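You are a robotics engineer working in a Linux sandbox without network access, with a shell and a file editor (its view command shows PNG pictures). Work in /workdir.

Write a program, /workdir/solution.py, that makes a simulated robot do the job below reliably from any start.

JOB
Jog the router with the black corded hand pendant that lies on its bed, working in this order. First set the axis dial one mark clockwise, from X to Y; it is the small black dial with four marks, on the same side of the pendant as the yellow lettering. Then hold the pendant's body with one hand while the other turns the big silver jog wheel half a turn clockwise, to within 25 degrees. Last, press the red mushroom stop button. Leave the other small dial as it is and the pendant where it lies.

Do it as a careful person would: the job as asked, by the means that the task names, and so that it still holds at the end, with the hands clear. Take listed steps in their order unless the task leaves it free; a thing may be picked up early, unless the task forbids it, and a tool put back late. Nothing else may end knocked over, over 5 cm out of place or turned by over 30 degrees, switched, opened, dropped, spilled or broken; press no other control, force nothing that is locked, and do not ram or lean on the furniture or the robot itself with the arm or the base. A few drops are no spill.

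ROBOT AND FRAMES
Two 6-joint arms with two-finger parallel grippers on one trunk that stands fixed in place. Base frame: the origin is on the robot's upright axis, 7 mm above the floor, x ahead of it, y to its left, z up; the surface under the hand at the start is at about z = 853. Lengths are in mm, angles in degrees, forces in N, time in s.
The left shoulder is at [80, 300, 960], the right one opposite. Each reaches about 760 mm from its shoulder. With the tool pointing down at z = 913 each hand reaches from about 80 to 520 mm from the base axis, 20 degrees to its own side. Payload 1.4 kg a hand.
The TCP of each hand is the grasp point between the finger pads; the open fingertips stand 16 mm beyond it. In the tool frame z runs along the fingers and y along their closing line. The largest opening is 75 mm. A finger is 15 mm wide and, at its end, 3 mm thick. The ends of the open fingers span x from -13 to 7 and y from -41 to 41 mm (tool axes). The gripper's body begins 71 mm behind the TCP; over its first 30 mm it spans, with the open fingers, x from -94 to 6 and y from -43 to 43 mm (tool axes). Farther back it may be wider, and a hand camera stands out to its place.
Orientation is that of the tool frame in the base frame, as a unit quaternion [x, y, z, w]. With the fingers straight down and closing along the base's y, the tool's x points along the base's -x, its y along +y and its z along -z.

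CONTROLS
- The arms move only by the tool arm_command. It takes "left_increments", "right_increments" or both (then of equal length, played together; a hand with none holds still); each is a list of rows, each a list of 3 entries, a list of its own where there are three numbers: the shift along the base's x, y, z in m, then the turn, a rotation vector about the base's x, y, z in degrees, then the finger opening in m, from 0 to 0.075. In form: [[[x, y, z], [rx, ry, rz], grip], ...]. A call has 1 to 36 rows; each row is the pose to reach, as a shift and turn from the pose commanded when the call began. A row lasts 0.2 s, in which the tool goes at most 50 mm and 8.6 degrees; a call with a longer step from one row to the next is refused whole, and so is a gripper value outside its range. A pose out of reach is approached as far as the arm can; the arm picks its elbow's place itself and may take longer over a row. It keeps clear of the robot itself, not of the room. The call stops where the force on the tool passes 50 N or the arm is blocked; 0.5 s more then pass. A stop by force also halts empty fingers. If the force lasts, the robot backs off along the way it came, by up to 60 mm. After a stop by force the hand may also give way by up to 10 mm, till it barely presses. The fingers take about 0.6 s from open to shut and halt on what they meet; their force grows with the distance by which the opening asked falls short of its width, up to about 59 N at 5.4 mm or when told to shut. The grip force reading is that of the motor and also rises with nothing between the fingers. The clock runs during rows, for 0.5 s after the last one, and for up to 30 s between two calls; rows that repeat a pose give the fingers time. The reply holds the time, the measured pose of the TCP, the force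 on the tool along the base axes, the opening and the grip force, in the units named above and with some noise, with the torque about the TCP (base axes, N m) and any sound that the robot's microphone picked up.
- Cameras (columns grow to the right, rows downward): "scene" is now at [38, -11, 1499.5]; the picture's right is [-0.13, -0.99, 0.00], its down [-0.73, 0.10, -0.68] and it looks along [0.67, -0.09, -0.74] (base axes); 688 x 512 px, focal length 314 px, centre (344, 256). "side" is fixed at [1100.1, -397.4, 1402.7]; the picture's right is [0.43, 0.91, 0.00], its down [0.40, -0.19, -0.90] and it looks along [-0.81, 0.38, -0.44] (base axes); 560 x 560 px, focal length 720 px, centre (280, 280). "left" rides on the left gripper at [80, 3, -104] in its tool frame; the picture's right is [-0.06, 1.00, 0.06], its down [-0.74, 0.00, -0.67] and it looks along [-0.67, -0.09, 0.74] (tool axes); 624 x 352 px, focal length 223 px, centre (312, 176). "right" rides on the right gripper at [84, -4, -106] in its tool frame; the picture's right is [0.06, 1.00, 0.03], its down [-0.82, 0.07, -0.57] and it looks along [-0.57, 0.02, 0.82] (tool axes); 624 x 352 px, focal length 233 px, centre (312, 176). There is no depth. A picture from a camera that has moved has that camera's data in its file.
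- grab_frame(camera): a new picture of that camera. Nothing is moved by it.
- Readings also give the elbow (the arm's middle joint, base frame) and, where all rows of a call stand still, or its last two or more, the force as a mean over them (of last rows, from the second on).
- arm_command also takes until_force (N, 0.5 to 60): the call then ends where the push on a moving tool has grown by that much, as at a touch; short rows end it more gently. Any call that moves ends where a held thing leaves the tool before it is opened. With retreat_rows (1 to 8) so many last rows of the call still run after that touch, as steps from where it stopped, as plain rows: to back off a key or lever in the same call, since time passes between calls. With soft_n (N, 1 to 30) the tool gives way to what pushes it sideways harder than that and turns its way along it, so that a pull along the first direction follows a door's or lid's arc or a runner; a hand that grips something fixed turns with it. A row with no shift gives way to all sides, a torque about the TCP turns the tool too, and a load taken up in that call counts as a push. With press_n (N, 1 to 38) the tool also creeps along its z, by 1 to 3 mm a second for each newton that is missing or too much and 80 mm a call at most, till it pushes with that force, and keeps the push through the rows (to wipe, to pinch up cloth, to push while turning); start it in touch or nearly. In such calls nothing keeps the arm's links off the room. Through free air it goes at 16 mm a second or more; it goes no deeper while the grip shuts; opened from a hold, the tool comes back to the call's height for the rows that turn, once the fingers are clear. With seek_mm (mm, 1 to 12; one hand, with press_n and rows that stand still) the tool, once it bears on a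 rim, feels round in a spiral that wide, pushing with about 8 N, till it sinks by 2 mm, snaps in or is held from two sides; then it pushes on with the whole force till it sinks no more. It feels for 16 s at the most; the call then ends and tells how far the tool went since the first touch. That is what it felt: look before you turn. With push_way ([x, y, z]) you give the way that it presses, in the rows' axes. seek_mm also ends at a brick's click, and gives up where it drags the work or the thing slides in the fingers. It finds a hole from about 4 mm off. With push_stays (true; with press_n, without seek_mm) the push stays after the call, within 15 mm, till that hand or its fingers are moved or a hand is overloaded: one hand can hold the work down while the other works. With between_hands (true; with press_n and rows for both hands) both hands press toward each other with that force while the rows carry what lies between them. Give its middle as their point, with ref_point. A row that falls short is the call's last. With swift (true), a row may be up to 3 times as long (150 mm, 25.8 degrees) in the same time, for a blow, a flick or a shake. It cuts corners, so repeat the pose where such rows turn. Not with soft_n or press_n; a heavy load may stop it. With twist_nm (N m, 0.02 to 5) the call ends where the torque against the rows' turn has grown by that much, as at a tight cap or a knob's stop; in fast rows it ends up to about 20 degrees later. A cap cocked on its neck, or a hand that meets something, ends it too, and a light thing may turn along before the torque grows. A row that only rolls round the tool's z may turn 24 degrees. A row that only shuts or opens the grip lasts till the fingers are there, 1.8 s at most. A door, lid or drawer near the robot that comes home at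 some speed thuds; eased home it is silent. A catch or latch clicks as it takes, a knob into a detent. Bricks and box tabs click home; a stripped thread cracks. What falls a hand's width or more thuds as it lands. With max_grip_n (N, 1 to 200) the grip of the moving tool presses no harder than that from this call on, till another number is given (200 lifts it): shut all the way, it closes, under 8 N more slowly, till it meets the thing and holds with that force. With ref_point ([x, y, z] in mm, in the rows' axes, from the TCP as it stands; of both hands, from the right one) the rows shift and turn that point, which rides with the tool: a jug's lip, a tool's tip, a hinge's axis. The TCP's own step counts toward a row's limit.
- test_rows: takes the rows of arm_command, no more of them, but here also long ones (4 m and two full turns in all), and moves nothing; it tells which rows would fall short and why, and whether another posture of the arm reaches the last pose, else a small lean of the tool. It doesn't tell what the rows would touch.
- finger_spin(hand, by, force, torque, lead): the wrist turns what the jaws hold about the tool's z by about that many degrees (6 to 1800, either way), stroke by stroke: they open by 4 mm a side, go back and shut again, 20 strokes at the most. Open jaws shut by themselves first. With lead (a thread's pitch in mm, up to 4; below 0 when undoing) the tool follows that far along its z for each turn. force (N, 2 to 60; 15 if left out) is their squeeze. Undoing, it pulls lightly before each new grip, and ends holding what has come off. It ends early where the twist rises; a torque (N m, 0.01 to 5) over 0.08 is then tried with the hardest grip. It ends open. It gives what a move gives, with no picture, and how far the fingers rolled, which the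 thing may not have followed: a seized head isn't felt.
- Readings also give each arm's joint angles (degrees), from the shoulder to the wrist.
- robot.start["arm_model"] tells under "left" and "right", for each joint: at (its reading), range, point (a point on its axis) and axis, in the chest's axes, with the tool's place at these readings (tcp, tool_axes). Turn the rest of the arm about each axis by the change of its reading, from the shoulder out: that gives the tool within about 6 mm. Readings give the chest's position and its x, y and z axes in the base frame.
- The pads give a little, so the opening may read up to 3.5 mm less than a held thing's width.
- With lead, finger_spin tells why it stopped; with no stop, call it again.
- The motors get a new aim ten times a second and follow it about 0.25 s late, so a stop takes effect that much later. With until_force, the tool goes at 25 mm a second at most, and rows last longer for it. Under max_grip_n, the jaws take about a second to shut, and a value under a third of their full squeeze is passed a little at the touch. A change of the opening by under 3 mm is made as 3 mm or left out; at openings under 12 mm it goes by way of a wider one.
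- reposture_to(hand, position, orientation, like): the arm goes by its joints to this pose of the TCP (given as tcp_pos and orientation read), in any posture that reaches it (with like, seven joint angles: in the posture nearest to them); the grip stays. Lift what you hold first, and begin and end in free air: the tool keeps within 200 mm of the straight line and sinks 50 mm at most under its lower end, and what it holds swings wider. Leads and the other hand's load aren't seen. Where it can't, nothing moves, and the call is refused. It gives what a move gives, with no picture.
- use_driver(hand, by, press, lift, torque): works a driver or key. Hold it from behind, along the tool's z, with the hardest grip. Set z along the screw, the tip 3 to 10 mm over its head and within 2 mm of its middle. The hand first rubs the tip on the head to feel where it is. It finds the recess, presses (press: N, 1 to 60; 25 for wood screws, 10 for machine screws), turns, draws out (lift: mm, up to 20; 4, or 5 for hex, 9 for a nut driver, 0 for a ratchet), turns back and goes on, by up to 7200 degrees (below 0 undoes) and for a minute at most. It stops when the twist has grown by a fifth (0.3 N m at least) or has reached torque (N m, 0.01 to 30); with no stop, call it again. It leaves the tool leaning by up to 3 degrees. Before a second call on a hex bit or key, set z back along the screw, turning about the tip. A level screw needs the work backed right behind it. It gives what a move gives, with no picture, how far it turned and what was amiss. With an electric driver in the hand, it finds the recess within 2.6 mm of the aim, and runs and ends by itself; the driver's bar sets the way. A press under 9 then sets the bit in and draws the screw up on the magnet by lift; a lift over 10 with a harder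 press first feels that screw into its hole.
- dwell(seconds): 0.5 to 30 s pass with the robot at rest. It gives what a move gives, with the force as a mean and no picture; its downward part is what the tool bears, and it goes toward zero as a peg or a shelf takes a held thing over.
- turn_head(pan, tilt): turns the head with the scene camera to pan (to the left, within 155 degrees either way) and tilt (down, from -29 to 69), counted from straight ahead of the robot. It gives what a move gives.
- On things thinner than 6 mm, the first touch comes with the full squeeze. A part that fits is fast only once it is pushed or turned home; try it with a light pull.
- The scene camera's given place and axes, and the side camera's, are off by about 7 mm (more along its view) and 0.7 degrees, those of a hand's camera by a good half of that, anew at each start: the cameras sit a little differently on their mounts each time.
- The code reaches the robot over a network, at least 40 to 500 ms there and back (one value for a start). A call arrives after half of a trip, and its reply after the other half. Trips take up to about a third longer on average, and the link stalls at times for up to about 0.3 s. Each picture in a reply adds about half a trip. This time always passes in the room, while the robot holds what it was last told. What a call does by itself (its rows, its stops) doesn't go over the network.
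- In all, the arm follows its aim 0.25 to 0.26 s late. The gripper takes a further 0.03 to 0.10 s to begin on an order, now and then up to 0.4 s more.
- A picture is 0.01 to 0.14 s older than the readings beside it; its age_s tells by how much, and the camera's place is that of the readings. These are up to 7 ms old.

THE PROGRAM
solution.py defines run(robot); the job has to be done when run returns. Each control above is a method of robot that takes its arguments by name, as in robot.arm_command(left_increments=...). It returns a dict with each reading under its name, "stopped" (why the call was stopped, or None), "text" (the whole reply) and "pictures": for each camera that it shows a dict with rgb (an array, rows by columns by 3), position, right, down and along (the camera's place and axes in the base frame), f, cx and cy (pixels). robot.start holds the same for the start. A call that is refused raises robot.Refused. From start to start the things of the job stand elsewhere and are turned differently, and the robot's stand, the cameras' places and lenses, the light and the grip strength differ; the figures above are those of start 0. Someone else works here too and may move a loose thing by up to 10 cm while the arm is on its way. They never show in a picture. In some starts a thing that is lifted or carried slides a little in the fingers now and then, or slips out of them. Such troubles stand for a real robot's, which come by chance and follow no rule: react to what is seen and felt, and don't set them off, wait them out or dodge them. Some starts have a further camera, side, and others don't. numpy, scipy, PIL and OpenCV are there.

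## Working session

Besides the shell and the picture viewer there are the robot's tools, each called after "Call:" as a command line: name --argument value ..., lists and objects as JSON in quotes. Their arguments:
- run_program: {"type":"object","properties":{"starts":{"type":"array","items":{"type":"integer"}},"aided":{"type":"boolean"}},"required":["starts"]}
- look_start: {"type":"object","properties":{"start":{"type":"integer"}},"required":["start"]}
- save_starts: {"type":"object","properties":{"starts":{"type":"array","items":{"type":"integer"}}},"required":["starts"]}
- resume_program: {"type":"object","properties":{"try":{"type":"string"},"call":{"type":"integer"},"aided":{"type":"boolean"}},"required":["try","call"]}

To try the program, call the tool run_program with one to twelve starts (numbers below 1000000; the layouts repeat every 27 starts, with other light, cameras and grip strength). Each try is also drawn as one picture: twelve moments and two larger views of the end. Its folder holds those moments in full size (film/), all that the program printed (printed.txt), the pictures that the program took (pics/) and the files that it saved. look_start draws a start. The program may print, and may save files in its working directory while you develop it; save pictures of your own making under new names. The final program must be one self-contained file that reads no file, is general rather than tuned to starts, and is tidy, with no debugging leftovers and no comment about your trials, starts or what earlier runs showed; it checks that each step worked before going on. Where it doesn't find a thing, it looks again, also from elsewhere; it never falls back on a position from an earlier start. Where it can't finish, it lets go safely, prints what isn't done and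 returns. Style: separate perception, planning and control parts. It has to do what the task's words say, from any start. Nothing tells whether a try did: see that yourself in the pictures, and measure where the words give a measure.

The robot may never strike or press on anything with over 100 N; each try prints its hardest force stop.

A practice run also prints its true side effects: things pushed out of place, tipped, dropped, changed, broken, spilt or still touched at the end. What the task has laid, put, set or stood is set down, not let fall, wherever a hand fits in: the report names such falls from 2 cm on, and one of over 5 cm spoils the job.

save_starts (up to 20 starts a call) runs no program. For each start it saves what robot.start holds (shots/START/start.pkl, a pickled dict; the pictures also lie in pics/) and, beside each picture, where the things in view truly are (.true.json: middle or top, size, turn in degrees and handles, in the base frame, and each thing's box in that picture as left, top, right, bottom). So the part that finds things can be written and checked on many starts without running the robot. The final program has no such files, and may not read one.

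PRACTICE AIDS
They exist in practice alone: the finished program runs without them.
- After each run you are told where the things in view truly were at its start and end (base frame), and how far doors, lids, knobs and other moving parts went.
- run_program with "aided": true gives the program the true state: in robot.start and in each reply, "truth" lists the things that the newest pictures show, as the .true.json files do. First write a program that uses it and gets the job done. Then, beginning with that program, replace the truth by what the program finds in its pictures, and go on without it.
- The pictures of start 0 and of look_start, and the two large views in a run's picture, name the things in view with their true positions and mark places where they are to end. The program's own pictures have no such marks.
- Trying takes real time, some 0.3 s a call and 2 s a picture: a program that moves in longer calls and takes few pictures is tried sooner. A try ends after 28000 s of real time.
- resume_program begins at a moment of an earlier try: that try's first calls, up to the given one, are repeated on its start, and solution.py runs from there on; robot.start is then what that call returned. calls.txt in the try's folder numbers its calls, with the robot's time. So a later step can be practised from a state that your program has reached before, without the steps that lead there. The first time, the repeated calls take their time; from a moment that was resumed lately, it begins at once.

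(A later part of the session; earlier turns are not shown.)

```bash
cd /workdir && cat src/d_control.py
```

```text
# ======================================================================================
# Control
# ======================================================================================

STROKE_YIELD = 0.98  # the share of a hand's swing that is not lost to the give of wrist and pads


def eased(count):
    """Fractions of a move that begins and ends gently."""
    return (1 - np.cos(np.linspace(0, np.pi, int(count) + 2)[1:])) / 2


class Arm:
    """One arm with its gripper and camera. Its goals are poses in the pendant's frame.

    The readings are off by an amount that changes slowly with the posture, so each arm keeps its
    own idea of where the pendant lies: the pose that agrees with its readings and its camera.
    """
    SLACK = np.array([0.08, 0.68, 0.35, 0.1, 0.35, 0.3])  # how far friction holds a joint back
    STIFFNESS = np.array([1400, 1400, 1400, 190, 190, 190])  # N mm a degree

    def __init__(self, robot, side):
        self.robot, self.side = robot, side
        self.kinematics = Kinematics(robot.start, side)
        self.opening, self.load, self.lead, self.clicks = FULL_OPENING, 0, np.zeros(6), 0
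        self.pendant, self.located, self.obstacles, self.sighted = None, None, [], False
        self.read(robot.start)
        self.rest = self.kinematics.joints(shift([0, 0, 130]) @ turn(Y_AXIS, -15, self.pose[:3, 3]) @ self.pose)
        self.picture = Picture(robot.start["pictures"][side])
        self.mount = find_fingers(self.picture, inverse(self.picture.pose) @ self.pose, self.width).pose
        self.camera = inverse(self.mount)[:3, 3]

    def read(self, reply):
        rotation = Rotation.from_quat(reply[self.side + "_orientation"]).as_matrix()
        self.reply, self.pose = reply, make_pose(rotation, reply[self.side + "_tcp_pos"])
        self.joints, self.width = self.kinematics.joints(self.pose), reply[self.side + "_opening"]

    def place(self):
        """The hand's pose in the pendant's frame."""
        return inverse(self.pendant) @ self.pose

    def miss(self, goal):
        """The way that the fingertips still have to go, in the base's axes."""
        return apply(self.pendant @ goal, TIP_CORNER) - apply(self.pose, TIP_CORNER)

    def above(self, goal, height):
        """The pose to which the shoulder alone raises this one."""
        return inverse(self.pendant) @ self.kinematics.raised(self.pendant @ goal, height)

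    def play(self, aims, **options):
        """Sends the joints' aims, of which the first is the present one, as rows of tool moves."""
        tool, path = self.kinematics.tool, [aims[0]]
        for aim in aims[1:]:
            before, after = tool(path[-1]), tool(aim)
            parts = max(norm((after - before)[:3, 3]) / 45, norm(rotation_between(before, after)) / 8)
            path.extend(np.linspace(path[-1], aim, int(parts) + 2)[1:])
        poses = tool(np.array(path + path[-1:]))
        for first in range(0, len(poses) - 1, 36):
            rows = make_rows(poses[first], poses[first + 1:first + 37], self.opening)
            self.read(self.robot.arm_command(**{self.side + "_increments": rows}, **options))
            self.clicks += "click" in str(self.reply.get("heard"))
            self.sighted = False
            if self.reply["stopped"]:
                self.load, self.lead = 0, np.zeros(6)
                raise Setback(f"the {self.side} arm was stopped: {self.reply['stopped']}")
            if "would meet" in self.reply["text"]:
                raise Setback(f"the {self.side} arm comes too near the rest of the robot")

    def aim(self, joints):
        """Where to aim the joints, past their friction and the load, to have them at these angles."""
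        return joints + self.lead + self.load * self.kinematics.levers(joints) / self.STIFFNESS

    def follow(self, path):
        aims = [self.aim(self.joints)]
        for joints, step in zip(path, np.diff([self.joints, *path], axis=0)):
            self.lead = np.clip(self.lead + 12 * step, -self.SLACK, self.SLACK)
            aims.append(self.aim(joints))
        self.play(aims)

    def glide(self, joints):
        """Goes through free air, evenly in all joints."""
        pose = self.kinematics.tool(joints)
        size = max(norm((pose - self.pose)[:3, 3]) / 24, norm(rotation_between(self.pose, pose)) / 4.5)
        self.follow(self.joints + np.outer(eased(size + 1), joints - self.joints))

    def parked(self):
        return np.abs(self.joints - self.rest).max() < 5

    def park(self):
        if not self.parked():
            self.glide(self.rest)

    def travel(self, goal):
        if not np.isfinite(self.kinematics.strain(self.pendant @ goal, leeway=10)):
            raise Setback(f"the {self.side} arm cannot reach far enough")
        self.glide(self.kinematics.joints(self.pendant @ goal))
        trace("travel", self.side, self.miss(goal))

    def nudge(self, offset):
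        """Shifts the fingertips a short way with the elbow still, which keeps the move exact."""
        moving, change = [0, 1, 3], np.zeros(6)
        for _ in range(2):
            change[moving] = np.linalg.solve(self.kinematics.tip_slopes(self.joints + change / 2)[moving].T, offset)
        self.follow(self.joints + np.outer(eased(norm(offset) / 5), change))

    def swing(self, centre, angle, goal=None):
        """Turns the hand clockwise about an upright axis; a free hand can be eased onto a goal."""
        shares, start = eased(abs(angle) / 3), self.place()
        poses = turn(Z_AXIS, -angle * shares, centre) @ start
        if goal is not None:
            rest = inverse(poses[-1]) @ goal
            poses = (poses @ shift(np.outer(shares, rest[:3, 3]))
                     @ twist(np.outer(shares, rotation_between(np.eye(4), rest))))
        self.follow(self.kinematics.joints(self.pendant @ poses))
        trace("swing", angle, self.miss(poses[-1]), rotation_between(self.place(), poses[-1]), self.width, self.joints[2])
        return -rotation_between(start, self.place())[2]

    def bear_down(self, force):
        """Has the soft joints press the fingertips straight down with this force."""
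        before = self.aim(self.joints)
        self.load = force
        self.lead = np.clip(force * self.kinematics.levers(self.joints) / 200, -1, 1) * self.SLACK
        self.play(np.linspace(before, self.aim(self.joints), 5))

    def open_jaws(self, opening):
        self.opening = opening
        self.play([self.joints] * 4, max_grip_n=200)

    def shut_jaws(self, force):
        """Relaxes the joints, so that the hand does not creep on, and shuts the fingers."""
        self.bear_down(0)
        self.opening = 0
        self.play([self.joints] * 6, max_grip_n=force)

    def holds(self, grasp):
        if grasp.width:
            return -4 < self.width - grasp.width < 6
        return norm(self.miss(grasp.pose)) < 12

    def grip(self, grasp, force):
        self.shut_jaws(force)
        trace("grip", self.side, grasp.width, self.width)
        if not self.holds(grasp):
            raise Setback(f"the {self.side} fingers met {self.width} mm, not {grasp.width:.0f} mm")

    def withdraw(self):
        """Lets go and rises clear of the controls."""
        if self.load:
            self.bear_down(0)
        if self.opening < self.width - 2:
            self.open_jaws(min(self.width + 10, FULL_OPENING))
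        for _ in range(3):
            lowest = min(tip_height(self.place()), apply(self.place(), self.camera)[2] - 15)
            if lowest < CRANK_TOP + 5:
                self.follow(np.linspace(self.joints, self.kinematics.joints(
                    self.kinematics.raised(self.pose, CRANK_TOP + 20 - lowest)), 10)[1:])

    def view(self):
        """The newest picture, the pendant's pose in it, and the solids that may hide its parts."""
        pose = self.mount @ inverse(self.place())
        return self.picture, pose, hand_solids(self.mount, self.width) + [apply(pose, solid) for solid in self.obstacles]

    def look(self, close=False):
        """Finds the pendant in a new picture. A close look only corrects a recent finding."""
        self.picture = Picture(self.robot.grab_frame(camera=self.side)["pictures"][self.side])
        focus = np.clip(apply(self.place(), PAD), [-20, -60, 30], [20, 90, 60])
        for rough, least_support in ((False, 0.3),) if close else ((False, 0.62), (True, 0.36)):
            fit = track_pendant(*self.view(), focus, rough)
            pendant = self.pose @ inverse(self.mount) @ fit.pose
            least_support += 0.02 * min(norm(apply(pendant - self.pendant, focus)), 8)
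            trace("look", self.side, "close" if close else "rough" if rough else "fine", fit.support * 100, fit.count, fit.doubt,
                  self.pendant[:3, :3] @ (apply(inverse(self.view()[1]) @ fit.pose, focus) - focus),
                  rotation_between(np.eye(4), inverse(self.view()[1]) @ fit.pose), fit=fit.pose, guess=self.view()[1], focus=focus, solids=self.view()[2], mount=self.mount)
            if fit.support > least_support and fit.count > 45 and fit.doubt < 2.4:
                self.pendant, self.sighted = pendant, True
                break
        if self.located is not None and norm((self.pendant - self.located)[:2, 3]) > 25:
            raise Setback("the pendant has moved")
        return self.sighted

    def look_from(self, goal, opening=FULL_OPENING):
        self.opening = opening
        self.travel(goal)
        if not self.look():
            raise Setback(f"the {self.side} camera does not find the pendant where it was")

    def home_in(self, goal, across, upward):
        """Nudges the fingertips to a goal until a picture shows them within these tolerances.

        Tells whether they got there, and did not land on something on the way down.
        """
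        unspent, unseen = np.zeros(3), 0
        for count in range(8):
            unseen = 0 if self.sighted or self.look(close=True) else unseen + 1
            if unseen == 3:
                raise Setback(f"the {self.side} camera has lost sight of the pendant")
            miss = self.miss(goal)
            trace("home", self.side, miss, miss @ self.pose[:3, 1], unspent)
            errors = np.abs([miss @ self.pose[:3, 1], norm(miss[:2]), miss[2]])
            if self.sighted and (errors < np.multiply([across, across + 1, upward], 1 + count // 5)).all():
                return True
            if norm(miss) > 70:
                break
            self.nudge(miss)
            unspent += self.miss(goal)
            if unspent[2] < -16 or norm(unspent) > 30:
                self.nudge(-unspent)
                break
        return False

    def reach(self, grasp, entry):
        """Brings the hand down onto a grasp, lined up from entry mm above it."""
        trace("REACH", self.side, grasp.width, grasp.cost, np.degrees(np.arccos(-grasp.pose[2, 2])), self.kinematics.joints(self.pendant @ grasp.pose), grasp=grasp.pose)
        self.opening = grasp.opening
        self.travel(self.above(grasp.pose, max(CRANK_TOP + 12 - tip_height(grasp.pose), entry + 10)))
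        if not (self.look() or self.look(close=True)):
            raise Setback(f"the {self.side} camera has lost sight of the pendant")
        for _ in range(3):
            lined_up = self.home_in(shift(entry * Z_AXIS) @ grasp.pose, 0.8 if grasp.width == BODY_WIDTH else 2, 4)
            if lined_up and self.home_in(grasp.pose, 2, 2):
                return
        raise Setback(f"the {self.side} hand does not get to its place")


class Job:
    """The three steps, each checked before the next. Any of them can be taken up again."""

    def __init__(self, robot):
        self.robot = robot
        self.arms = {side: Arm(robot, side) for side in ("left", "right")}
        self.planner = Planner(robot, self.arms)
        self.bed_z = self.arms["left"].pose[2, 3] - 30  # roughly: the hands start just over the bed
        self.dial, self.wheel, self.wheel_goal, self.stop_touched = MARK_X, 0, None, False
        self.grasp = None  # the one being tried
        self.crank_views = []  # what the pictures have shown of the crank pin since it was last read

    def search(self):
        """Roughly where the pendant lies, by the head's camera or else by any other."""
        cameras = [name for name in ("scene", "side", "left", "right") if name in self.robot.start["pictures"]]
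        for gaze in (None, (0, 48), (25, 45), (-25, 45), (0, 60)):
            if gaze:
                self.robot.turn_head(pan=gaze[0], tilt=gaze[1])
            for camera in cameras:
                pendant = find_pendant(Picture(self.robot.grab_frame(camera=camera)["pictures"][camera]), self.bed_z)
                if pendant is not None:
                    return pendant
        raise Setback("no camera shows the pendant")

    def locate(self):
        """Finds the pendant afresh and has each hand take a look at it."""
        for arm in self.arms.values():
            arm.park()
        pendant = self.search()
        for arm in self.arms.values():
            arm.pendant, arm.located = pendant, None
            arm.look_from(self.planner.viewpoint(arm, PANEL_Z * Z_AXIS, 220, headroom=35))
            arm.located = arm.pendant
            self.crank_views.append(crank_scores(*arm.view()))
            arm.park()

    def approach(self, plan, what):
        """Takes the best hand near its grasp, and has it choose again from what it sees there."""
        grasp = self.grasp = best(plan(), what)
        arm = self.arms[grasp.side]
        focus = np.clip(apply(grasp.pose, PAD), [0, -48, 45], [0, 60, 45])
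        arm.look_from(self.planner.viewpoint(arm, focus, 190, headroom=25, grasp=grasp, hold=grasp.hold))
        self.grasp = best(similar(plan(), grasp), what)
        return arm, self.grasp

    def check_dial(self):
        """Reads the axis dial with both hands' cameras. After a click they need only confirm the mark."""
        scores = 0
        for arm in sorted(self.arms.values(), key=Arm.parked):
            arm.look_from(self.planner.viewpoint(arm, AXIS_DIAL + BLADE_TOP * Z_AXIS, 150))
            scores = scores + pointer_scores(*arm.view())
            self.crank_views.append(crank_scores(*arm.view()))
            trace("DIAL", self.dial, DIAL_SETTINGS[scores.argmax()], scores.max(), likeliest(DIAL_SETTINGS, scores, self.dial, 6))
            arm.park()
        reading = likeliest(DIAL_SETTINGS, scores, self.dial, 6)
        if self.dial != MARK_Y or abs(reading - MARK_Y) > 10:
            self.dial = reading

    def turn_dial(self):
        """Turns the axis dial in small steps until it clicks in at Y."""
        arm, grasp = self.approach(lambda: self.planner.dial_grasps(self.dial), "the axis dial")
        arm.reach(grasp, 15)
        arm.grip(grasp, 40)
        start, lay, way = arm.place(), arm.pendant, np.sign(grasp.stroke)
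        arm.bear_down(2)
        for step in [min(abs(grasp.stroke), 10)] + [4.5] * 12:
            clicks = arm.clicks
            arm.swing(AXIS_DIAL, way * step)
            arm.look(close=True) or arm.look()
            self.dial = MARK_Y - grasp.stroke - rotation_between(start, arm.place())[2]
            to_go, dragged = way * (MARK_Y - self.dial), abs(rotation_between(lay, arm.pendant)[2])
            trace("dial", self.dial, dragged, arm.width)
            if arm.clicks > clicks and to_go < 18:
                self.dial = MARK_Y
                break
            if to_go < -12 or dragged > 12:
                break
            if dragged > 4:
                arm.bear_down(8)
        arm.withdraw()

    def set_dial(self):
        for count in range(4):
            self.check_dial()
            if abs(self.dial - MARK_Y) < 5:
                return
            if count < 3:
                self.turn_dial()
        raise Setback("the axis dial does not go to Y")

    def wheel_to_go(self):
        return HALF_TURN if self.wheel_goal is None else self.wheel_goal - self.wheel

    def holds(self):
        """Holds on the housing, from best to worst, that leave the other hand room at the wheel."""
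        return (grip.hold for grip in self.planner.wheel_grips(self.planner.hold_grasps(), HALF_TURN))

    def take_hold(self):
        arm, hold = self.approach(self.holds, "the housing while the other turns the wheel")
        arm.reach(hold, 22 if hold.width else 8)
        if hold.width:
            arm.grip(hold, 25)
        arm.bear_down(1 if hold.width else 5)
        arm.look(close=True)
        return hold._replace(pose=arm.place())

    def check_hold(self, arm, hold):
        self.arms[hold.side].read(arm.reply)
        if not self.arms[hold.side].holds(hold):
            self.grasp = hold
            raise Setback("the housing slipped from the hand that held it")

    def check_wheel(self, arm, hold):
        """Reads the wheel's crank pin from two sides."""
        readings, arm.opening = [], FULL_OPENING
        for aside in (-20, 20, 0, -35, 35):
            arm.travel(self.planner.viewpoint(arm, WHEEL + WHEEL_TOP * Z_AXIS, 150, aside=aside, hold=hold))
            scores = arm.look() * crank_scores(*arm.view())
            trace("WHEEL", self.wheel, WHEEL_SETTINGS[scores.argmax()], scores.max(), inverse(arm.view()[1])[:3, 3] - WHEEL)
            if scores.any():
                readings.append(scores)
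            if len(readings) == 2:
                self.wheel = likeliest(WHEEL_SETTINGS, sum(readings + self.crank_views), self.wheel, 10)
                trace("WHEEL =", self.wheel, WHEEL_SETTINGS[sum(readings + self.crank_views).argmax()])
                self.crank_views = []
                return
        raise Setback(f"the {arm.side} camera gets no clear view of the wheel")

    def stroke_wheel(self, arm, grip):
        """Turns the wheel toward its goal, pinching its rim anew for each stroke, until a pinch misses."""
        raised = shift(3 * Z_AXIS) @ grip.pose
        for _ in range(16):
            arm.shut_jaws(15)
            trace("grip", arm.side, grip.width, arm.width)
            self.check_hold(arm, grip.hold)
            if not arm.holds(grip):
                return
            angle = arm.swing(WHEEL, min(self.wheel_to_go() / STROKE_YIELD, grip.stroke, key=abs))
            self.wheel += STROKE_YIELD * angle
            arm.open_jaws(grip.opening)
            if abs(self.wheel_to_go()) < 6 or not arm.home_in(turn(Z_AXIS, -angle, WHEEL) @ raised, 5, 4):
                return
            arm.swing(WHEEL, -angle, raised)
            if not arm.home_in(grip.pose, 2, 2.5):
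                return

    def turn_wheel(self):
        hold = self.take_hold()
        arm = self.arms["left" if hold.side == "right" else "right"]
        arm.obstacles = hand_solids(hold.pose, hold.width)
        for _ in range(8):
            self.check_wheel(arm, hold)
            if self.wheel_goal is None:
                self.wheel_goal = self.wheel + HALF_TURN
            if abs(self.wheel_to_go()) < 11:
                return
            _, grip = self.approach(lambda: self.planner.wheel_grips([hold], self.wheel_to_go()), "the wheel")
            arm.reach(grip, 15)
            self.stroke_wheel(arm, grip)
            arm.withdraw()
        raise Setback("the wheel does not follow the hand")

    def press_stop(self):
        """Presses the stop button harder and harder until it clicks."""
        arm, push = self.approach(self.planner.stop_pushes, "the stop button")
        if self.stop_touched and stop_is_down(*arm.view()):
            return
        arm.reach(push, 8)
        clicks, self.stop_touched = arm.clicks, True
        for force in (3, 6, 9, 12, 16, 20, 24, 29, 35):
            arm.bear_down(force)
            trace("press", force, arm.miss(push.pose), arm.miss(push.pose) @ arm.pose[:3, 1], arm.reply[arm.side + "_force"], arm.width)
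            if arm.clicks > clicks:
                break
            miss = arm.miss(push.pose)
            if abs(miss @ arm.pose[:3, 1]) > 7 or miss[2] > 25:
                raise Setback("the fingertips slide off the stop button")
        arm.withdraw()
        arm.look_from(self.planner.viewpoint(arm, STOP_BUTTON + PANEL_Z * Z_AXIS, 170))
        if not stop_is_down(*arm.view()):
            raise Setback("the stop button does not stay down")

    def clear_hands(self):
        """Takes both hands away, the one that holds the housing last."""
        for arm in sorted(self.arms.values(), key=lambda arm: not arm.obstacles):
            for _ in range(3):
                try:
                    if arm.pendant is not None:
                        arm.withdraw()
                    arm.park()
                    break
                except (Setback, self.robot.Refused) as trouble:
                    print(f"While letting go: {trouble}")
            arm.obstacles = []

    def attempt(self, step):
        """Does a step; after a setback it lets go, looks again and starts the step over."""
        for count in range(7):
            try:
                self.grasp = None
                if count or self.arms["left"].pendant is None:
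                    self.locate()
                step()
                return True
            except (Setback, self.robot.Refused) as trouble:
                print(f"Setback: {trouble}")
                trace("SETBACK", trouble)
                if self.grasp:
                    self.planner.failures.append(self.grasp)
            finally:
                self.clear_hands()
        return False


def run(robot):
    job = Job(robot)
    steps = [(job.set_dial, "axis dial to Y"), (job.turn_wheel, "half turn of the wheel"),
             (job.set_dial, "last check of the axis dial"), (job.press_stop, "stop button")]
    for index, (step, _) in enumerate(steps):
        if not job.attempt(step):
            print("Not done: " + ", ".join(name for _, name in steps[index:]))
            return
    turned = HALF_TURN + job.wheel - job.wheel_goal
    print(f"Done: axis dial at Y, wheel turned by {turned:.0f} degrees, stop button pressed.")
```

```bash
cd /workdir && cat src/a_geometry.py src/b_perception.py
```

```text
"""Jog a router with its hand pendant: set the axis dial, turn the wheel, press the stop.

Lengths are in mm and angles in degrees. A pose is a 4 x 4 matrix; most helpers take stacks of
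them. The pendant's frame has its origin under the middle of the housing, y toward the stop
button and z up.
"""
from collections import namedtuple
from itertools import product

import cv2
import numpy as np
from scipy.ndimage import map_coordinates
from scipy.spatial.distance import cdist
from scipy.spatial.transform import Rotation

# ======================================================================================
# Geometry
# ======================================================================================

X_AXIS, Y_AXIS, Z_AXIS = np.eye(3)


def make_pose(rotation=np.eye(3), position=(0, 0, 0)):
    rotation, position = np.asarray(rotation, float), np.asarray(position, float)
    pose = np.zeros(np.broadcast_shapes(rotation.shape[:-2], position.shape[:-1]) + (4, 4))
    pose[..., :3, :3], pose[..., :3, 3], pose[..., 3, 3] = rotation, position, 1
    return pose


def shift(offset):
    return make_pose(position=offset)


def twist(rotation_vector):
    vectors = np.array(rotation_vector, float)
    matrices = Rotation.from_rotvec(vectors.reshape(-1, 3), degrees=True).as_matrix()
    return make_pose(matrices.reshape(vectors.shape + (3,)))


def turn(axis, angle, pivot=(0, 0, 0)):
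    return shift(pivot) @ twist(np.multiply.outer(angle, axis)) @ shift(np.negative(pivot))


def inverse(pose):
    return np.linalg.inv(pose)


def apply(pose, points):
    """Points (n x 3), or a single point, carried by a pose or by each pose of a stack."""
    points = np.asarray(points, float)
    if points.ndim == 1:
        return pose[..., :3, :3] @ points + pose[..., :3, 3]
    return points @ np.swapaxes(pose[..., :3, :3], -1, -2) + pose[..., None, :3, 3]


def rotation_between(first, second):
    """The rotation vector, in the parent's axes, that turns the first pose into the second."""
    change = second[..., :3, :3] @ np.swapaxes(first[..., :3, :3], -1, -2)
    return Rotation.from_matrix(change).as_rotvec(degrees=True)


def heading(vector):
    return np.degrees(np.arctan2(vector[..., 1], vector[..., 0]))


def wrap(angle):
    return (angle + 180) % 360 - 180


def norm(vectors):
    return np.linalg.norm(vectors, axis=-1)


def unit(vectors):
    return vectors / (norm(vectors)[..., None] + 1e-9)


def grid(*values):
    return np.array(list(product(*values)), float)


# The pendant's shape.
AXIS_DIAL = np.array([-16.5, 16.0, 0.0])
STEP_DIAL = np.array([16.5, 16.0, 0.0])
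WHEEL = np.array([0.0, -48.0, 0.0])
STOP_BUTTON = np.array([0.0, 60.0, 0.0])
PANEL_Z, BLADE_TOP, WHEEL_TOP, CRANK_TOP, CAP_TOP = 38.3, 61.5, 60.0, 78.3, 70.0
BODY_WIDTH, BODY_LENGTH, STOP_TRAVEL = 72.0, 171.0, 4.5
BLADE_WIDTH, BLADE_LENGTH = 7.0, 19.0
RIM_RADIUS, SKIRT_RADIUS, CRANK_ARM, CRANK_RADIUS, CAP_RADIUS = 23.2, 29.5, 14.5, 4.6, 15.0
LOOP_X, LOOP_Y, LOOP_Z, LOOP_BEND, LOOP_RADIUS = 17.0, 106.2, 28.0, 7.4, 4.7

# Settings of the controls, clockwise from the pendant's y.
DIAL_SETTINGS, MARK_X, MARK_Y = np.arange(-45.0, 46.0, 2.0), -15.0, 15.0
WHEEL_SETTINGS, HALF_TURN = np.arange(0.0, 360.0, 2.0), 180.0

# A finger's shape in the tool frame, from its tip back: z, least x, thickness.
FINGER_PROFILE = np.array([[15, -5, 1.9], [6, -12.7, 3.9], [-4, -21.3, 5.5], [-14, -30, 7.5],
                           [-24, -39, 11.7], [-36, -54, 16.7], [-48, -88, 21.7]])
FINGER_EDGE_X = 6.5
PAD, TIP_CORNER, TIP_RADIUS = (0.0, 0.0, 9.0), (2.9, 0.0, 12.4), 3.6
FULL_OPENING = 75.0


def crank_place(setting):
    return apply(turn(Z_AXIS, np.negative(setting), WHEEL), WHEEL + CRANK_ARM * Y_AXIS)


def finger_section(z):
    """The least x and the thickness of a finger at these z."""
    levels, least_x, thickness = FINGER_PROFILE[::-1].T
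    return np.interp(z, levels, least_x), np.interp(z, levels, thickness)


# ======================================================================================
# Perception
# ======================================================================================

# Colour channels, each of which is higher inside the part it is named for than around it.
WHITE, DARK, RED, YELLOW, GREY = range(5)
CHANNEL_MIX = np.float32([[0, 0.5, 0.5], [-1, 0, 0], [0.5, -1, 0.5], [0, 0.7, -0.7], [-1, 0, 1]])


class Picture:
    """A camera picture with its lens and its reported pose."""

    def __init__(self, data):
        axes = np.transpose([data["right"], data["down"], data["along"]])
        self.pose = make_pose(Rotation.from_matrix(axes).as_matrix(), data["position"])
        self.focal = data["f"]
        self.centre = np.array([data["cx"], data["cy"]]) - 0.5
        self.rgb = np.asarray(data["rgb"], np.float32)
        self.size = np.array(self.rgb.shape[1::-1])
        self.layers = {}

    def channels(self, blur=0.6):
        if blur not in self.layers:
            mixed = cv2.GaussianBlur(self.rgb, (0, 0), blur) @ CHANNEL_MIX.T
            self.layers[blur] = np.ascontiguousarray(mixed.transpose(2, 0, 1))
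        return self.layers[blur]

    def project(self, points):
        return points[..., :2] / np.maximum(points[..., 2:], 5) * self.focal + self.centre

    def ray(self, pixel):
        return self.pose[:3, :3] @ np.append((pixel - self.centre) / self.focal, 1)

    def shows(self, pixels, border=3):
        return ((pixels > border) & (pixels < self.size - 1 - border)).all(-1)

    def sample(self, channel, pixels):
        where = np.broadcast_arrays(channel, pixels[..., 1], pixels[..., 0])
        return map_coordinates(self.channels(), where, order=1, mode="nearest")

    def glance(self, channel, pixels, blur):
        """A quick sample at the nearest pixels of a blurred copy."""
        index = np.clip(pixels + 0.5, 0, self.size - 1).astype(int)
        return self.channels(blur)[channel, index[..., 1], index[..., 0]]


def rings(centre, *sections, count=36):
    """Points on level circles, each given as (radius, z)."""
    angles = np.linspace(0, 2 * np.pi, count, endpoint=False)
    circle = np.c_[np.cos(angles), np.sin(angles), 0 * angles]
    return np.vstack([centre + radius * circle + [0, 0, z] for radius, z in sections])


def rounded_rectangle(half_x, half_y, radius, z):
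    angles = np.radians(grid((0, 90, 180, 270), np.linspace(1, 89, 5)).sum(1))
    circle = np.c_[np.cos(angles), np.sin(angles), 0 * angles]
    return np.sign(circle) * [half_x - radius, half_y - radius, 0] + radius * circle + [0, 0, z]


def covers(outline, pixels, margin):
    """Which pixels lie within a margin of a convex outline."""
    normals = unit((np.roll(outline, -1, 0) - outline)[:, ::-1] * [1, -1])
    return (pixels @ normals.T - (outline * normals).sum(1)).max(1) < margin


def hull_indices(pixels):
    return cv2.convexHull(pixels.astype(np.float32), returnPoints=False)[:, 0]


def hidden(picture, pixels, solids, margin=2):
    """Which pixels are out of the picture or on convex solids given in the camera's frame."""
    behind = ~picture.shows(pixels)
    for solid in solids:
        corners = picture.project(solid)
        behind |= covers(corners[hull_indices(corners)], pixels, margin)
    return behind


def in_front(solids, point):
    return [solid for solid in solids if norm(solid.mean(0)) < norm(point)]


SOLIDS = {
    "panel": rounded_rectangle(31.0, 81.2, 6.7, PANEL_Z),
    "body": np.vstack([rounded_rectangle(35.8 - inset, 85.7 - inset, 12 - inset, z) for inset, z in
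                       ((5, 0), (1.5, 1.5), (0, 5), (0, 33), (1.5, 36.5), (5, 38))]),
    "cap": rings(STOP_BUTTON, (11.2, 55.7), (15, 63.2), (15, 67.8), (13.1, 69.4)),
    "collar": rings(STOP_BUTTON, (10.4, PANEL_Z), (10.4, 56)),
    "skirt": rings(WHEEL, (SKIRT_RADIUS, PANEL_Z), (SKIRT_RADIUS, 45)),
    "rim": rings(WHEEL, (RIM_RADIUS, 45), (RIM_RADIUS, WHEEL_TOP)),
    "axis dial": rings(AXIS_DIAL, (10.5, PANEL_Z), (9.5, BLADE_TOP), count=12),
    "step dial": np.vstack([rings(STEP_DIAL, (10.5, PANEL_Z), count=12),
                            STEP_DIAL + grid((-3.5, 3.5), (-9.5, 9.5), [BLADE_TOP])]),
    "loop": grid((-22, 22), (86, 111), (23, 33)),
    "gland": grid((-7, 7), (-85, -102), (10, 23))}
PRESSED_SOLIDS = dict(SOLIDS, cap=SOLIDS["cap"] - STOP_TRAVEL * Z_AXIS,
                      collar=rings(STOP_BUTTON, (10.4, PANEL_Z), (10.4, 56 - STOP_TRAVEL)))
CONTROLS = ("cap", "collar", "skirt", "rim", "axis dial", "step dial")
DARK_PARTS = ("axis dial", "step dial", "loop", "gland")
OUTLINE_CHANNELS = {"panel": WHITE, "body": DARK, "cap": RED, "collar": YELLOW, "skirt": WHITE, "rim": GREY}

# Model points on edges, their outward normals in the picture, the channel in which each shows,
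# and whether it lies on a thin bright line instead of a step.
Edges = namedtuple("Edges", "points normals channels lines")


def join_edges(pieces):
    return Edges(*(np.concatenate(field) for field in zip(*pieces)))


def make_edges(points, normals, keep, channel, line=False):
    return Edges(points[keep], normals[keep], np.full(keep.sum(), channel), np.full(keep.sum(), line))


def loop_edges(picture, pose, solids):
    half = np.vstack([grid([LOOP_X], np.arange(88, 99, 2.5), [LOOP_Z]),
                      rounded_rectangle(LOOP_X, LOOP_Y, LOOP_BEND, LOOP_Z)[:5],
                      grid([7, 4, 1.5], [LOOP_Y], [LOOP_Z])])
    spine = np.vstack([half, half[::-1] * [-1, 1, 1]])
    outward = unit(np.cross(np.gradient(spine, axis=0), spine - inverse(pose)[:3, 3]))
    spine, outward = np.vstack([spine, spine]), np.vstack([outward, -outward])
    points = spine + LOOP_RADIUS * outward
    pixels, middles = picture.project(apply(pose, points)), picture.project(apply(pose, spine))
    free = (cdist(pixels, middles) > 0.9 * norm(pixels - middles)).all(1)
    return make_edges(points, unit(pixels - middles), free & ~hidden(picture, pixels, solids), DARK)


def trace_outline(picture, pose, solid):
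    """Evenly spaced points on a convex solid's outline, and their normals in the picture."""
    corners = picture.project(apply(pose, solid))
    order = hull_indices(corners)
    order = np.append(order, order[0])
    sides = np.diff(corners[order], axis=0)
    run = np.append(0, np.cumsum(norm(sides)))
    place = np.interp(np.arange(0, run[-1] - 0.1, max(3, run[-1] / 200)), run, range(len(run)))
    points = np.transpose([np.interp(place, range(len(run)), axis) for axis in solid[order].T])
    return points, unit(sides[place.astype(int), ::-1] * [1, -1])


def pendant_edges(picture, pose, hands=(), model=SOLIDS):
    """The edges that the pendant shows at this pose in the camera's frame."""
    solids = {name: apply(pose, points) for name, points in model.items()}
    height = inverse(pose)[2, 3] - PANEL_Z
    masks = {"cap": (), "body": DARK_PARTS if height < -2 else (*DARK_PARTS, *CONTROLS, "panel")}
    pieces = [loop_edges(picture, pose, [solids[name] for name in ("body", *CONTROLS)] + list(hands))]
    for name, channel in OUTLINE_CHANNELS.items():
        points, normals = trace_outline(picture, pose, model[name])
        pixels = picture.project(apply(pose, points))
        others = [solids[other] for other in masks.get(name, CONTROLS) if other != name]
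        others += in_front(hands, solids[name].mean(0)) if channel in (RED, YELLOW) else hands
        keep = ~hidden(picture, pixels, others)
        if name == "skirt":
            keep &= hidden(picture, pixels, [solids["panel"]], -2) & (height > 0)
        if name == "rim" or name == "collar" and height < 0:
            keep &= ~hidden(picture, pixels, [solids["body"]])
        if name == "panel":
            keep &= hidden(picture, pixels, [solids["body"]], -2) & (height > 10)
        pieces.append(make_edges(points, normals, keep, channel, name == "panel"))
    return join_edges(pieces)


def finger_edges(picture, pose, opening):
    """The outlines of a hand's own fingers, with the tool at this pose in the camera's frame."""
    z = np.linspace(15, -47, 26)
    strokes = (np.linspace([-36.7, 1.05, -22], [-4.95, -0.2, 15], 16),
               np.linspace([FINGER_EDGE_X, 0.6, 13.45], [FINGER_EDGE_X, 1.8, 13.45], 3),
               np.c_[FINGER_EDGE_X + 0 * z, finger_section(z)[1], z])
    pieces = []
    for sign, stroke in product((1, -1), strokes):
        points = (stroke + [0, opening / 2, 0]) * [1, sign, 1]
        pixels = picture.project(apply(pose, points))
        normals = unit(np.gradient(pixels, axis=0)[:, ::-1] * [sign, -sign])
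        pieces.append(make_edges(points, normals, picture.shows(pixels), DARK))
    return join_edges(pieces)


def hand_solids(pose, opening):
    """Convex solids that make up the fingers and the body of a gripper at this pose."""
    solids = [grid((-94, 6), (-43, 43), (-62, -100))]
    for sign, rows in product((1, -1), (FINGER_PROFILE[:4], FINGER_PROFILE[3:])):
        solids.append(np.vstack([grid((x, FINGER_EDGE_X), (opening / 2, opening / 2 + thickness), [z])
                                 for z, x, thickness in rows]) * [1, sign, 1])
    return [apply(pose, solid) for solid in solids]


def edge_contrast(picture, poses, edges, reach):
    """For each pose, how much the picture changes the right way across the edges, from 0 to 1."""
    pixels = picture.project(apply(poses, edges.points))
    across = reach * edges.normals
    inner, middle, outer = (picture.glance(edges.channels, pixels + side * across, reach / 2.5)
                            for side in (-1, 0, 1))
    contrast = np.where(edges.lines, 2 * (middle - np.maximum(inner, outer)), inner - outer)
    return np.clip(contrast / 50, -0.1, 1) @ edge_weights(edges)


def edge_weights(edges):
    """Weights that keep the many points of a large part from outvoting a small part."""
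    kinds = 2 * edges.channels + edges.lines
    weights = np.bincount(kinds)[kinds] ** -0.5
    return weights / weights.sum()


def match_edges(picture, pose, edges, reach):
    """For each model point, the best edge along its normal, and whether that is a clear one."""
    pixels = picture.project(apply(pose, edges.points))
    steps = np.arange(-reach - 2, reach + 2.1, 0.5)
    values = picture.sample(edges.channels[:, None], pixels[:, None] + steps[:, None] * edges.normals[:, None])
    drop = values[:, 1:-5] - values[:, 5:-1]
    middle, before, after, steps = values[:, 3:-3], values[:, :-6], values[:, 6:], steps[3:-3]
    response = np.where(edges.lines[:, None], middle - (before + after) / 2, drop)
    strength = np.where(edges.lines[:, None], middle - np.maximum(before, after), drop)
    best = 1 + (response * (strength > 3) * np.exp(-0.5 * (steps / reach) ** 2))[:, 1:-1].argmax(1)
    rows = np.arange(len(pixels))
    low, peak, high = (response[rows, best + i] for i in (-1, 0, 1))
    fine = np.clip(0.5 * (low - high) / np.minimum(low - 2 * peak + high, -1e-3), -1, 1)
    return pixels + (steps[best] + fine / 2)[:, None] * edges.normals, strength[rows, best] > 7


# A fitted pose, the share and number of edge points that agree with it, and the mm of doubt left.
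Fit = namedtuple("Fit", "pose support count doubt")


def refine_pose(picture, pose, edges_at, guess, spread, pivot):
    """Pulls a pose onto the nearest edges, held loosely to the guess."""
    stiffness = np.diag(np.asarray(spread, float) ** -2)
    for reach in (5, 4, 3, 2, 2):
        edges = edges_at(pose)
        if len(edges.points) < 20:
            return Fit(pose, 0, 0, np.inf)
        targets, clear = match_edges(picture, pose, edges, reach)
        for _ in range(4):
            points, centre = apply(pose, edges.points), apply(pose, pivot)
            misses = ((picture.project(points) - targets) * edges.normals).sum(1)
            slopes = np.c_[edges.normals, -(edges.normals * points[:, :2]).sum(1) / points[:, 2]]
            slopes *= picture.focal / points[:, 2:]
            jacobian = np.c_[np.radians(np.cross(points - centre, slopes)), slopes]
            weighted = jacobian.T * clear / (1 + (4 * misses / reach) ** 2)
            drift = np.append(rotation_between(guess, pose), centre - apply(guess, pivot))
            covariance = np.linalg.inv(weighted @ jacobian + stiffness)
            step = -covariance @ (weighted @ misses + stiffness @ drift)
            pose = shift(centre + step[3:]) @ twist(step[:3]) @ shift(-centre) @ pose
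    agree = clear & (np.abs(misses) < 1)
    return Fit(pose, agree @ edge_weights(edges), agree.sum(), np.sqrt(np.trace(covariance[3:, 3:])))


def fit_pose(picture, guess, edges_at, spread, pivot, reaches):
    """The pose near a guess at which a model's edges fit the picture best.

    spread holds the likely errors of the guess: three of turn about the pivot, three of shift.
    """
    random = np.random.default_rng(0)
    poses = guess[None]
    for reach in reaches:
        edges = edges_at(poses[0])
        if len(edges.points) < 20:
            break
        edges = Edges(*(field[::1 + len(field) // 160] for field in edges))
        noise = random.normal(size=(1500, 6)) * spread * (reach / reaches[0]) ** 1.2
        parents = poses[np.arange(len(noise)) % len(poses)]
        centres = apply(parents, pivot)
        poses = np.vstack([poses, shift(centres + noise[:, 3:]) @ twist(noise[:, :3]) @ shift(-centres) @ parents])
        poses = poses[np.argsort(-edge_contrast(picture, poses, edges, reach))[:20]]
    fits = [refine_pose(picture, pose, edges_at, guess, spread, pivot) for pose in (guess, *poses[::4])]
    return max(fits, key=lambda fit: fit.support * fit.count ** 0.25)


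def find_fingers(picture, guess, opening):
    """Where the tool truly is in its own camera's frame."""
    return fit_pose(picture, guess, lambda pose: finger_edges(picture, pose, opening),
                    (0.5, 0.5, 0.5, 4, 4, 6), inverse(guess)[:3, 3], (5, 3, 2, 1.5))


def track_pendant(picture, guess, hands, focus, rough, model=SOLIDS):
    """The pendant's pose in a hand camera's frame, from a close or only a rough guess."""
    spread, reaches = ((3, 3, 3, 13, 13, 13), (12, 9, 6, 4, 2.5, 1.5)) if rough else \
        ((1, 1, 1, 3, 3, 3), (4, 2.5, 1.5))
    return fit_pose(picture, guess, lambda pose: pendant_edges(picture, pose, hands, model),
                    spread, focus, reaches)


def find_pendant(picture, bed_z):
    """The pose in the base frame of a pendant that lies anywhere in the picture, or None."""
    channels = picture.channels()
    count, _, stats, middles = cv2.connectedComponentsWithStats((channels[RED] > 30).astype(np.uint8))
    patches = ((DARK, -60, grid((-27, 27), np.arange(-10, 80, 8), [PANEL_Z])),
               (WHITE, 90, rings(WHEEL, (8, WHEEL_TOP), (17, WHEEL_TOP), count=8)),
               (GREY, -25, rings(WHEEL, (8, WHEEL_TOP), (17, WHEEL_TOP), count=8)))
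    eye, fits = picture.pose[:3, 3], []
    for (left, top, width, height, area), middle in zip(stats[1:count], middles[1:count]):
        ray = picture.ray(middle)
        depth = (bed_z + 64 - eye[2]) / min(ray[2], -1e-3)
        size = 2 * CAP_RADIUS * picture.focal / depth
        around = channels[YELLOW, max(top - height, 0):top + 2 * height, max(left - width, 0):left + 2 * width]
        if size < 6 or not 0.2 < area / size ** 2 < 2.5 or around.max() < 30:
            continue
        poses = (inverse(picture.pose) @ shift(eye + depth * ray) @ turn(Z_AXIS, np.arange(0, 360, 3))
                 @ shift(-STOP_BUTTON - [0, 0, 64]))
        likeness = sum(np.tanh((picture.sample(channel, picture.project(apply(poses, points))) - level) / 25).mean(1)
                       for channel, level, points in patches)
        fits.append(fit_pose(picture, poses[likeness.argmax()], lambda pose: pendant_edges(picture, pose),
                             (2, 2, 2, 3, 3, 10), STOP_BUTTON + [0, 0, 64], (2.5, 1.5)))
    fits = [fit for fit in fits if fit.support > 0.5]
    return lying_flat(picture.pose @ max(fits, key=lambda fit: fit.support).pose) if fits else None


def lying_flat(pose, focus=(0, 0, 50)):
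    """The level pose that has the same heading and keeps the focus in its place."""
    return shift(apply(pose, focus)) @ turn(Z_AXIS, heading(pose[:3, 1]) - 90) @ shift(np.negative(focus))


def jitter(reach):
    """Small shifts in the picture, which make up for the error of a fitted pose."""
    return grid(*[np.linspace(-reach, reach, 3)] * 2)


def crank_scores(picture, pose, hands):
    """For each of WHEEL_SETTINGS, how clearly the picture shows the crank pin there.

    The pin has a sharp outline, and its shade stays the same from its foot to its top.
    """
    eye = inverse(pose)[:3, 3]
    feet = crank_place(WHEEL_SETTINGS)
    frames = pose @ shift(feet) @ turn(Z_AXIS, heading(eye - feet))
    arc = rings(0, (CRANK_RADIUS, 0), count=18)[[-2, -1, 0, 1, 2]]
    strokes = [np.linspace((0, y, z), (0, y, z + 6), 5) for y in (-CRANK_RADIUS, CRANK_RADIUS) for z in (61, 70)]
    strokes += [np.sign(CRANK_TOP - eye[2]) * arc + (CRANK_TOP - 0.5) * Z_AXIS]
    strokes += [arc + z * Z_AXIS for z in (WHEEL_TOP, *np.linspace(61.5, 75, 7))]
    pixels = picture.project(apply(frames, np.vstack(strokes))).reshape(len(feet), len(strokes), -1, 2)
    foreground = in_front(hands + [apply(pose, SOLIDS["cap"])], apply(pose, WHEEL + CRANK_TOP * Z_AXIS))
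    if hidden(picture, pixels.reshape(-1, 2), foreground, 0).mean() > 0.1:
        return np.zeros(len(feet))
    normals = unit(np.gradient(pixels[:, :6], axis=2)[..., ::-1] * [1, -1])
    outline, shaft = np.split(pixels + jitter(0.6)[:, None, None, None], [6], 2)
    steps = [picture.sample(channel, outline + normals) - picture.sample(channel, outline - normals)
             for channel in (WHITE, GREY)]
    sharpness = np.minimum(np.hypot(steps[0].mean(-1), 1.5 * steps[1].mean(-1)), 40)
    unevenness = np.abs(np.diff(picture.sample(WHITE, shaft), axis=2))
    return (np.log1p(sharpness / 4).sum(-1) - np.log1p(unevenness / 2).mean((2, 3))).max(0)


def pointer_scores(picture, pose, hands):
    """For each of DIAL_SETTINGS, how clearly the picture shows the axis dial's white line there."""
    frames = pose @ shift(AXIS_DIAL) @ turn(Z_AXIS, -DIAL_SETTINGS)
    foreground = in_front(hands + [apply(pose, SOLIDS["cap"])], apply(pose, AXIS_DIAL + BLADE_TOP * Z_AXIS))
    scores = 0
    for ends, facing in ((((0, 2, BLADE_TOP), (0, 8.5, BLADE_TOP)), Z_AXIS), (((0, 9.6, 48), (0, 9.6, 58)), Y_AXIS)):
        pixels = picture.project(apply(frames, np.linspace(*ends, 6)))
        across = 1.5 * unit(pixels[:, -1:] - pixels[:, :1])[..., ::-1] * [1, -1]
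        covered = hidden(picture, pixels.reshape(-1, 2), foreground, 0).reshape(pixels.shape[:2]).any(1)
        pixels = pixels + jitter(0.6)[:, None, None]
        before, middle, after = (picture.sample(WHITE, pixels + side * across) for side in (-1, 0, 1))
        ridge = np.sqrt(np.maximum(middle - np.maximum(before, after), 0)).mean(-1).max(0)
        scores = scores + ridge * (unit(inverse(frames)[:, :3, 3] - ends[1]) @ facing > 0.2) * ~covered
    return scores / 2


def likeliest(settings, scores, expected, tolerance):
    """The setting that best agrees with the pictures' scores and, unless they are clear, with what is expected."""
    surprise = wrap(settings - expected)
    return expected + surprise[np.argmax(scores - np.minimum((surprise / tolerance) ** 2, 2))]


def stop_is_down(picture, pose, hands):
    """Whether the pendant fits the picture better with its stop button pressed than without."""
    down, up = (track_pendant(picture, pose, hands, (0, 0, PANEL_Z), False, model).support
                for model in (PRESSED_SOLIDS, SOLIDS))
    trace("stop", 100 * down, 100 * up)
    return down > up
```

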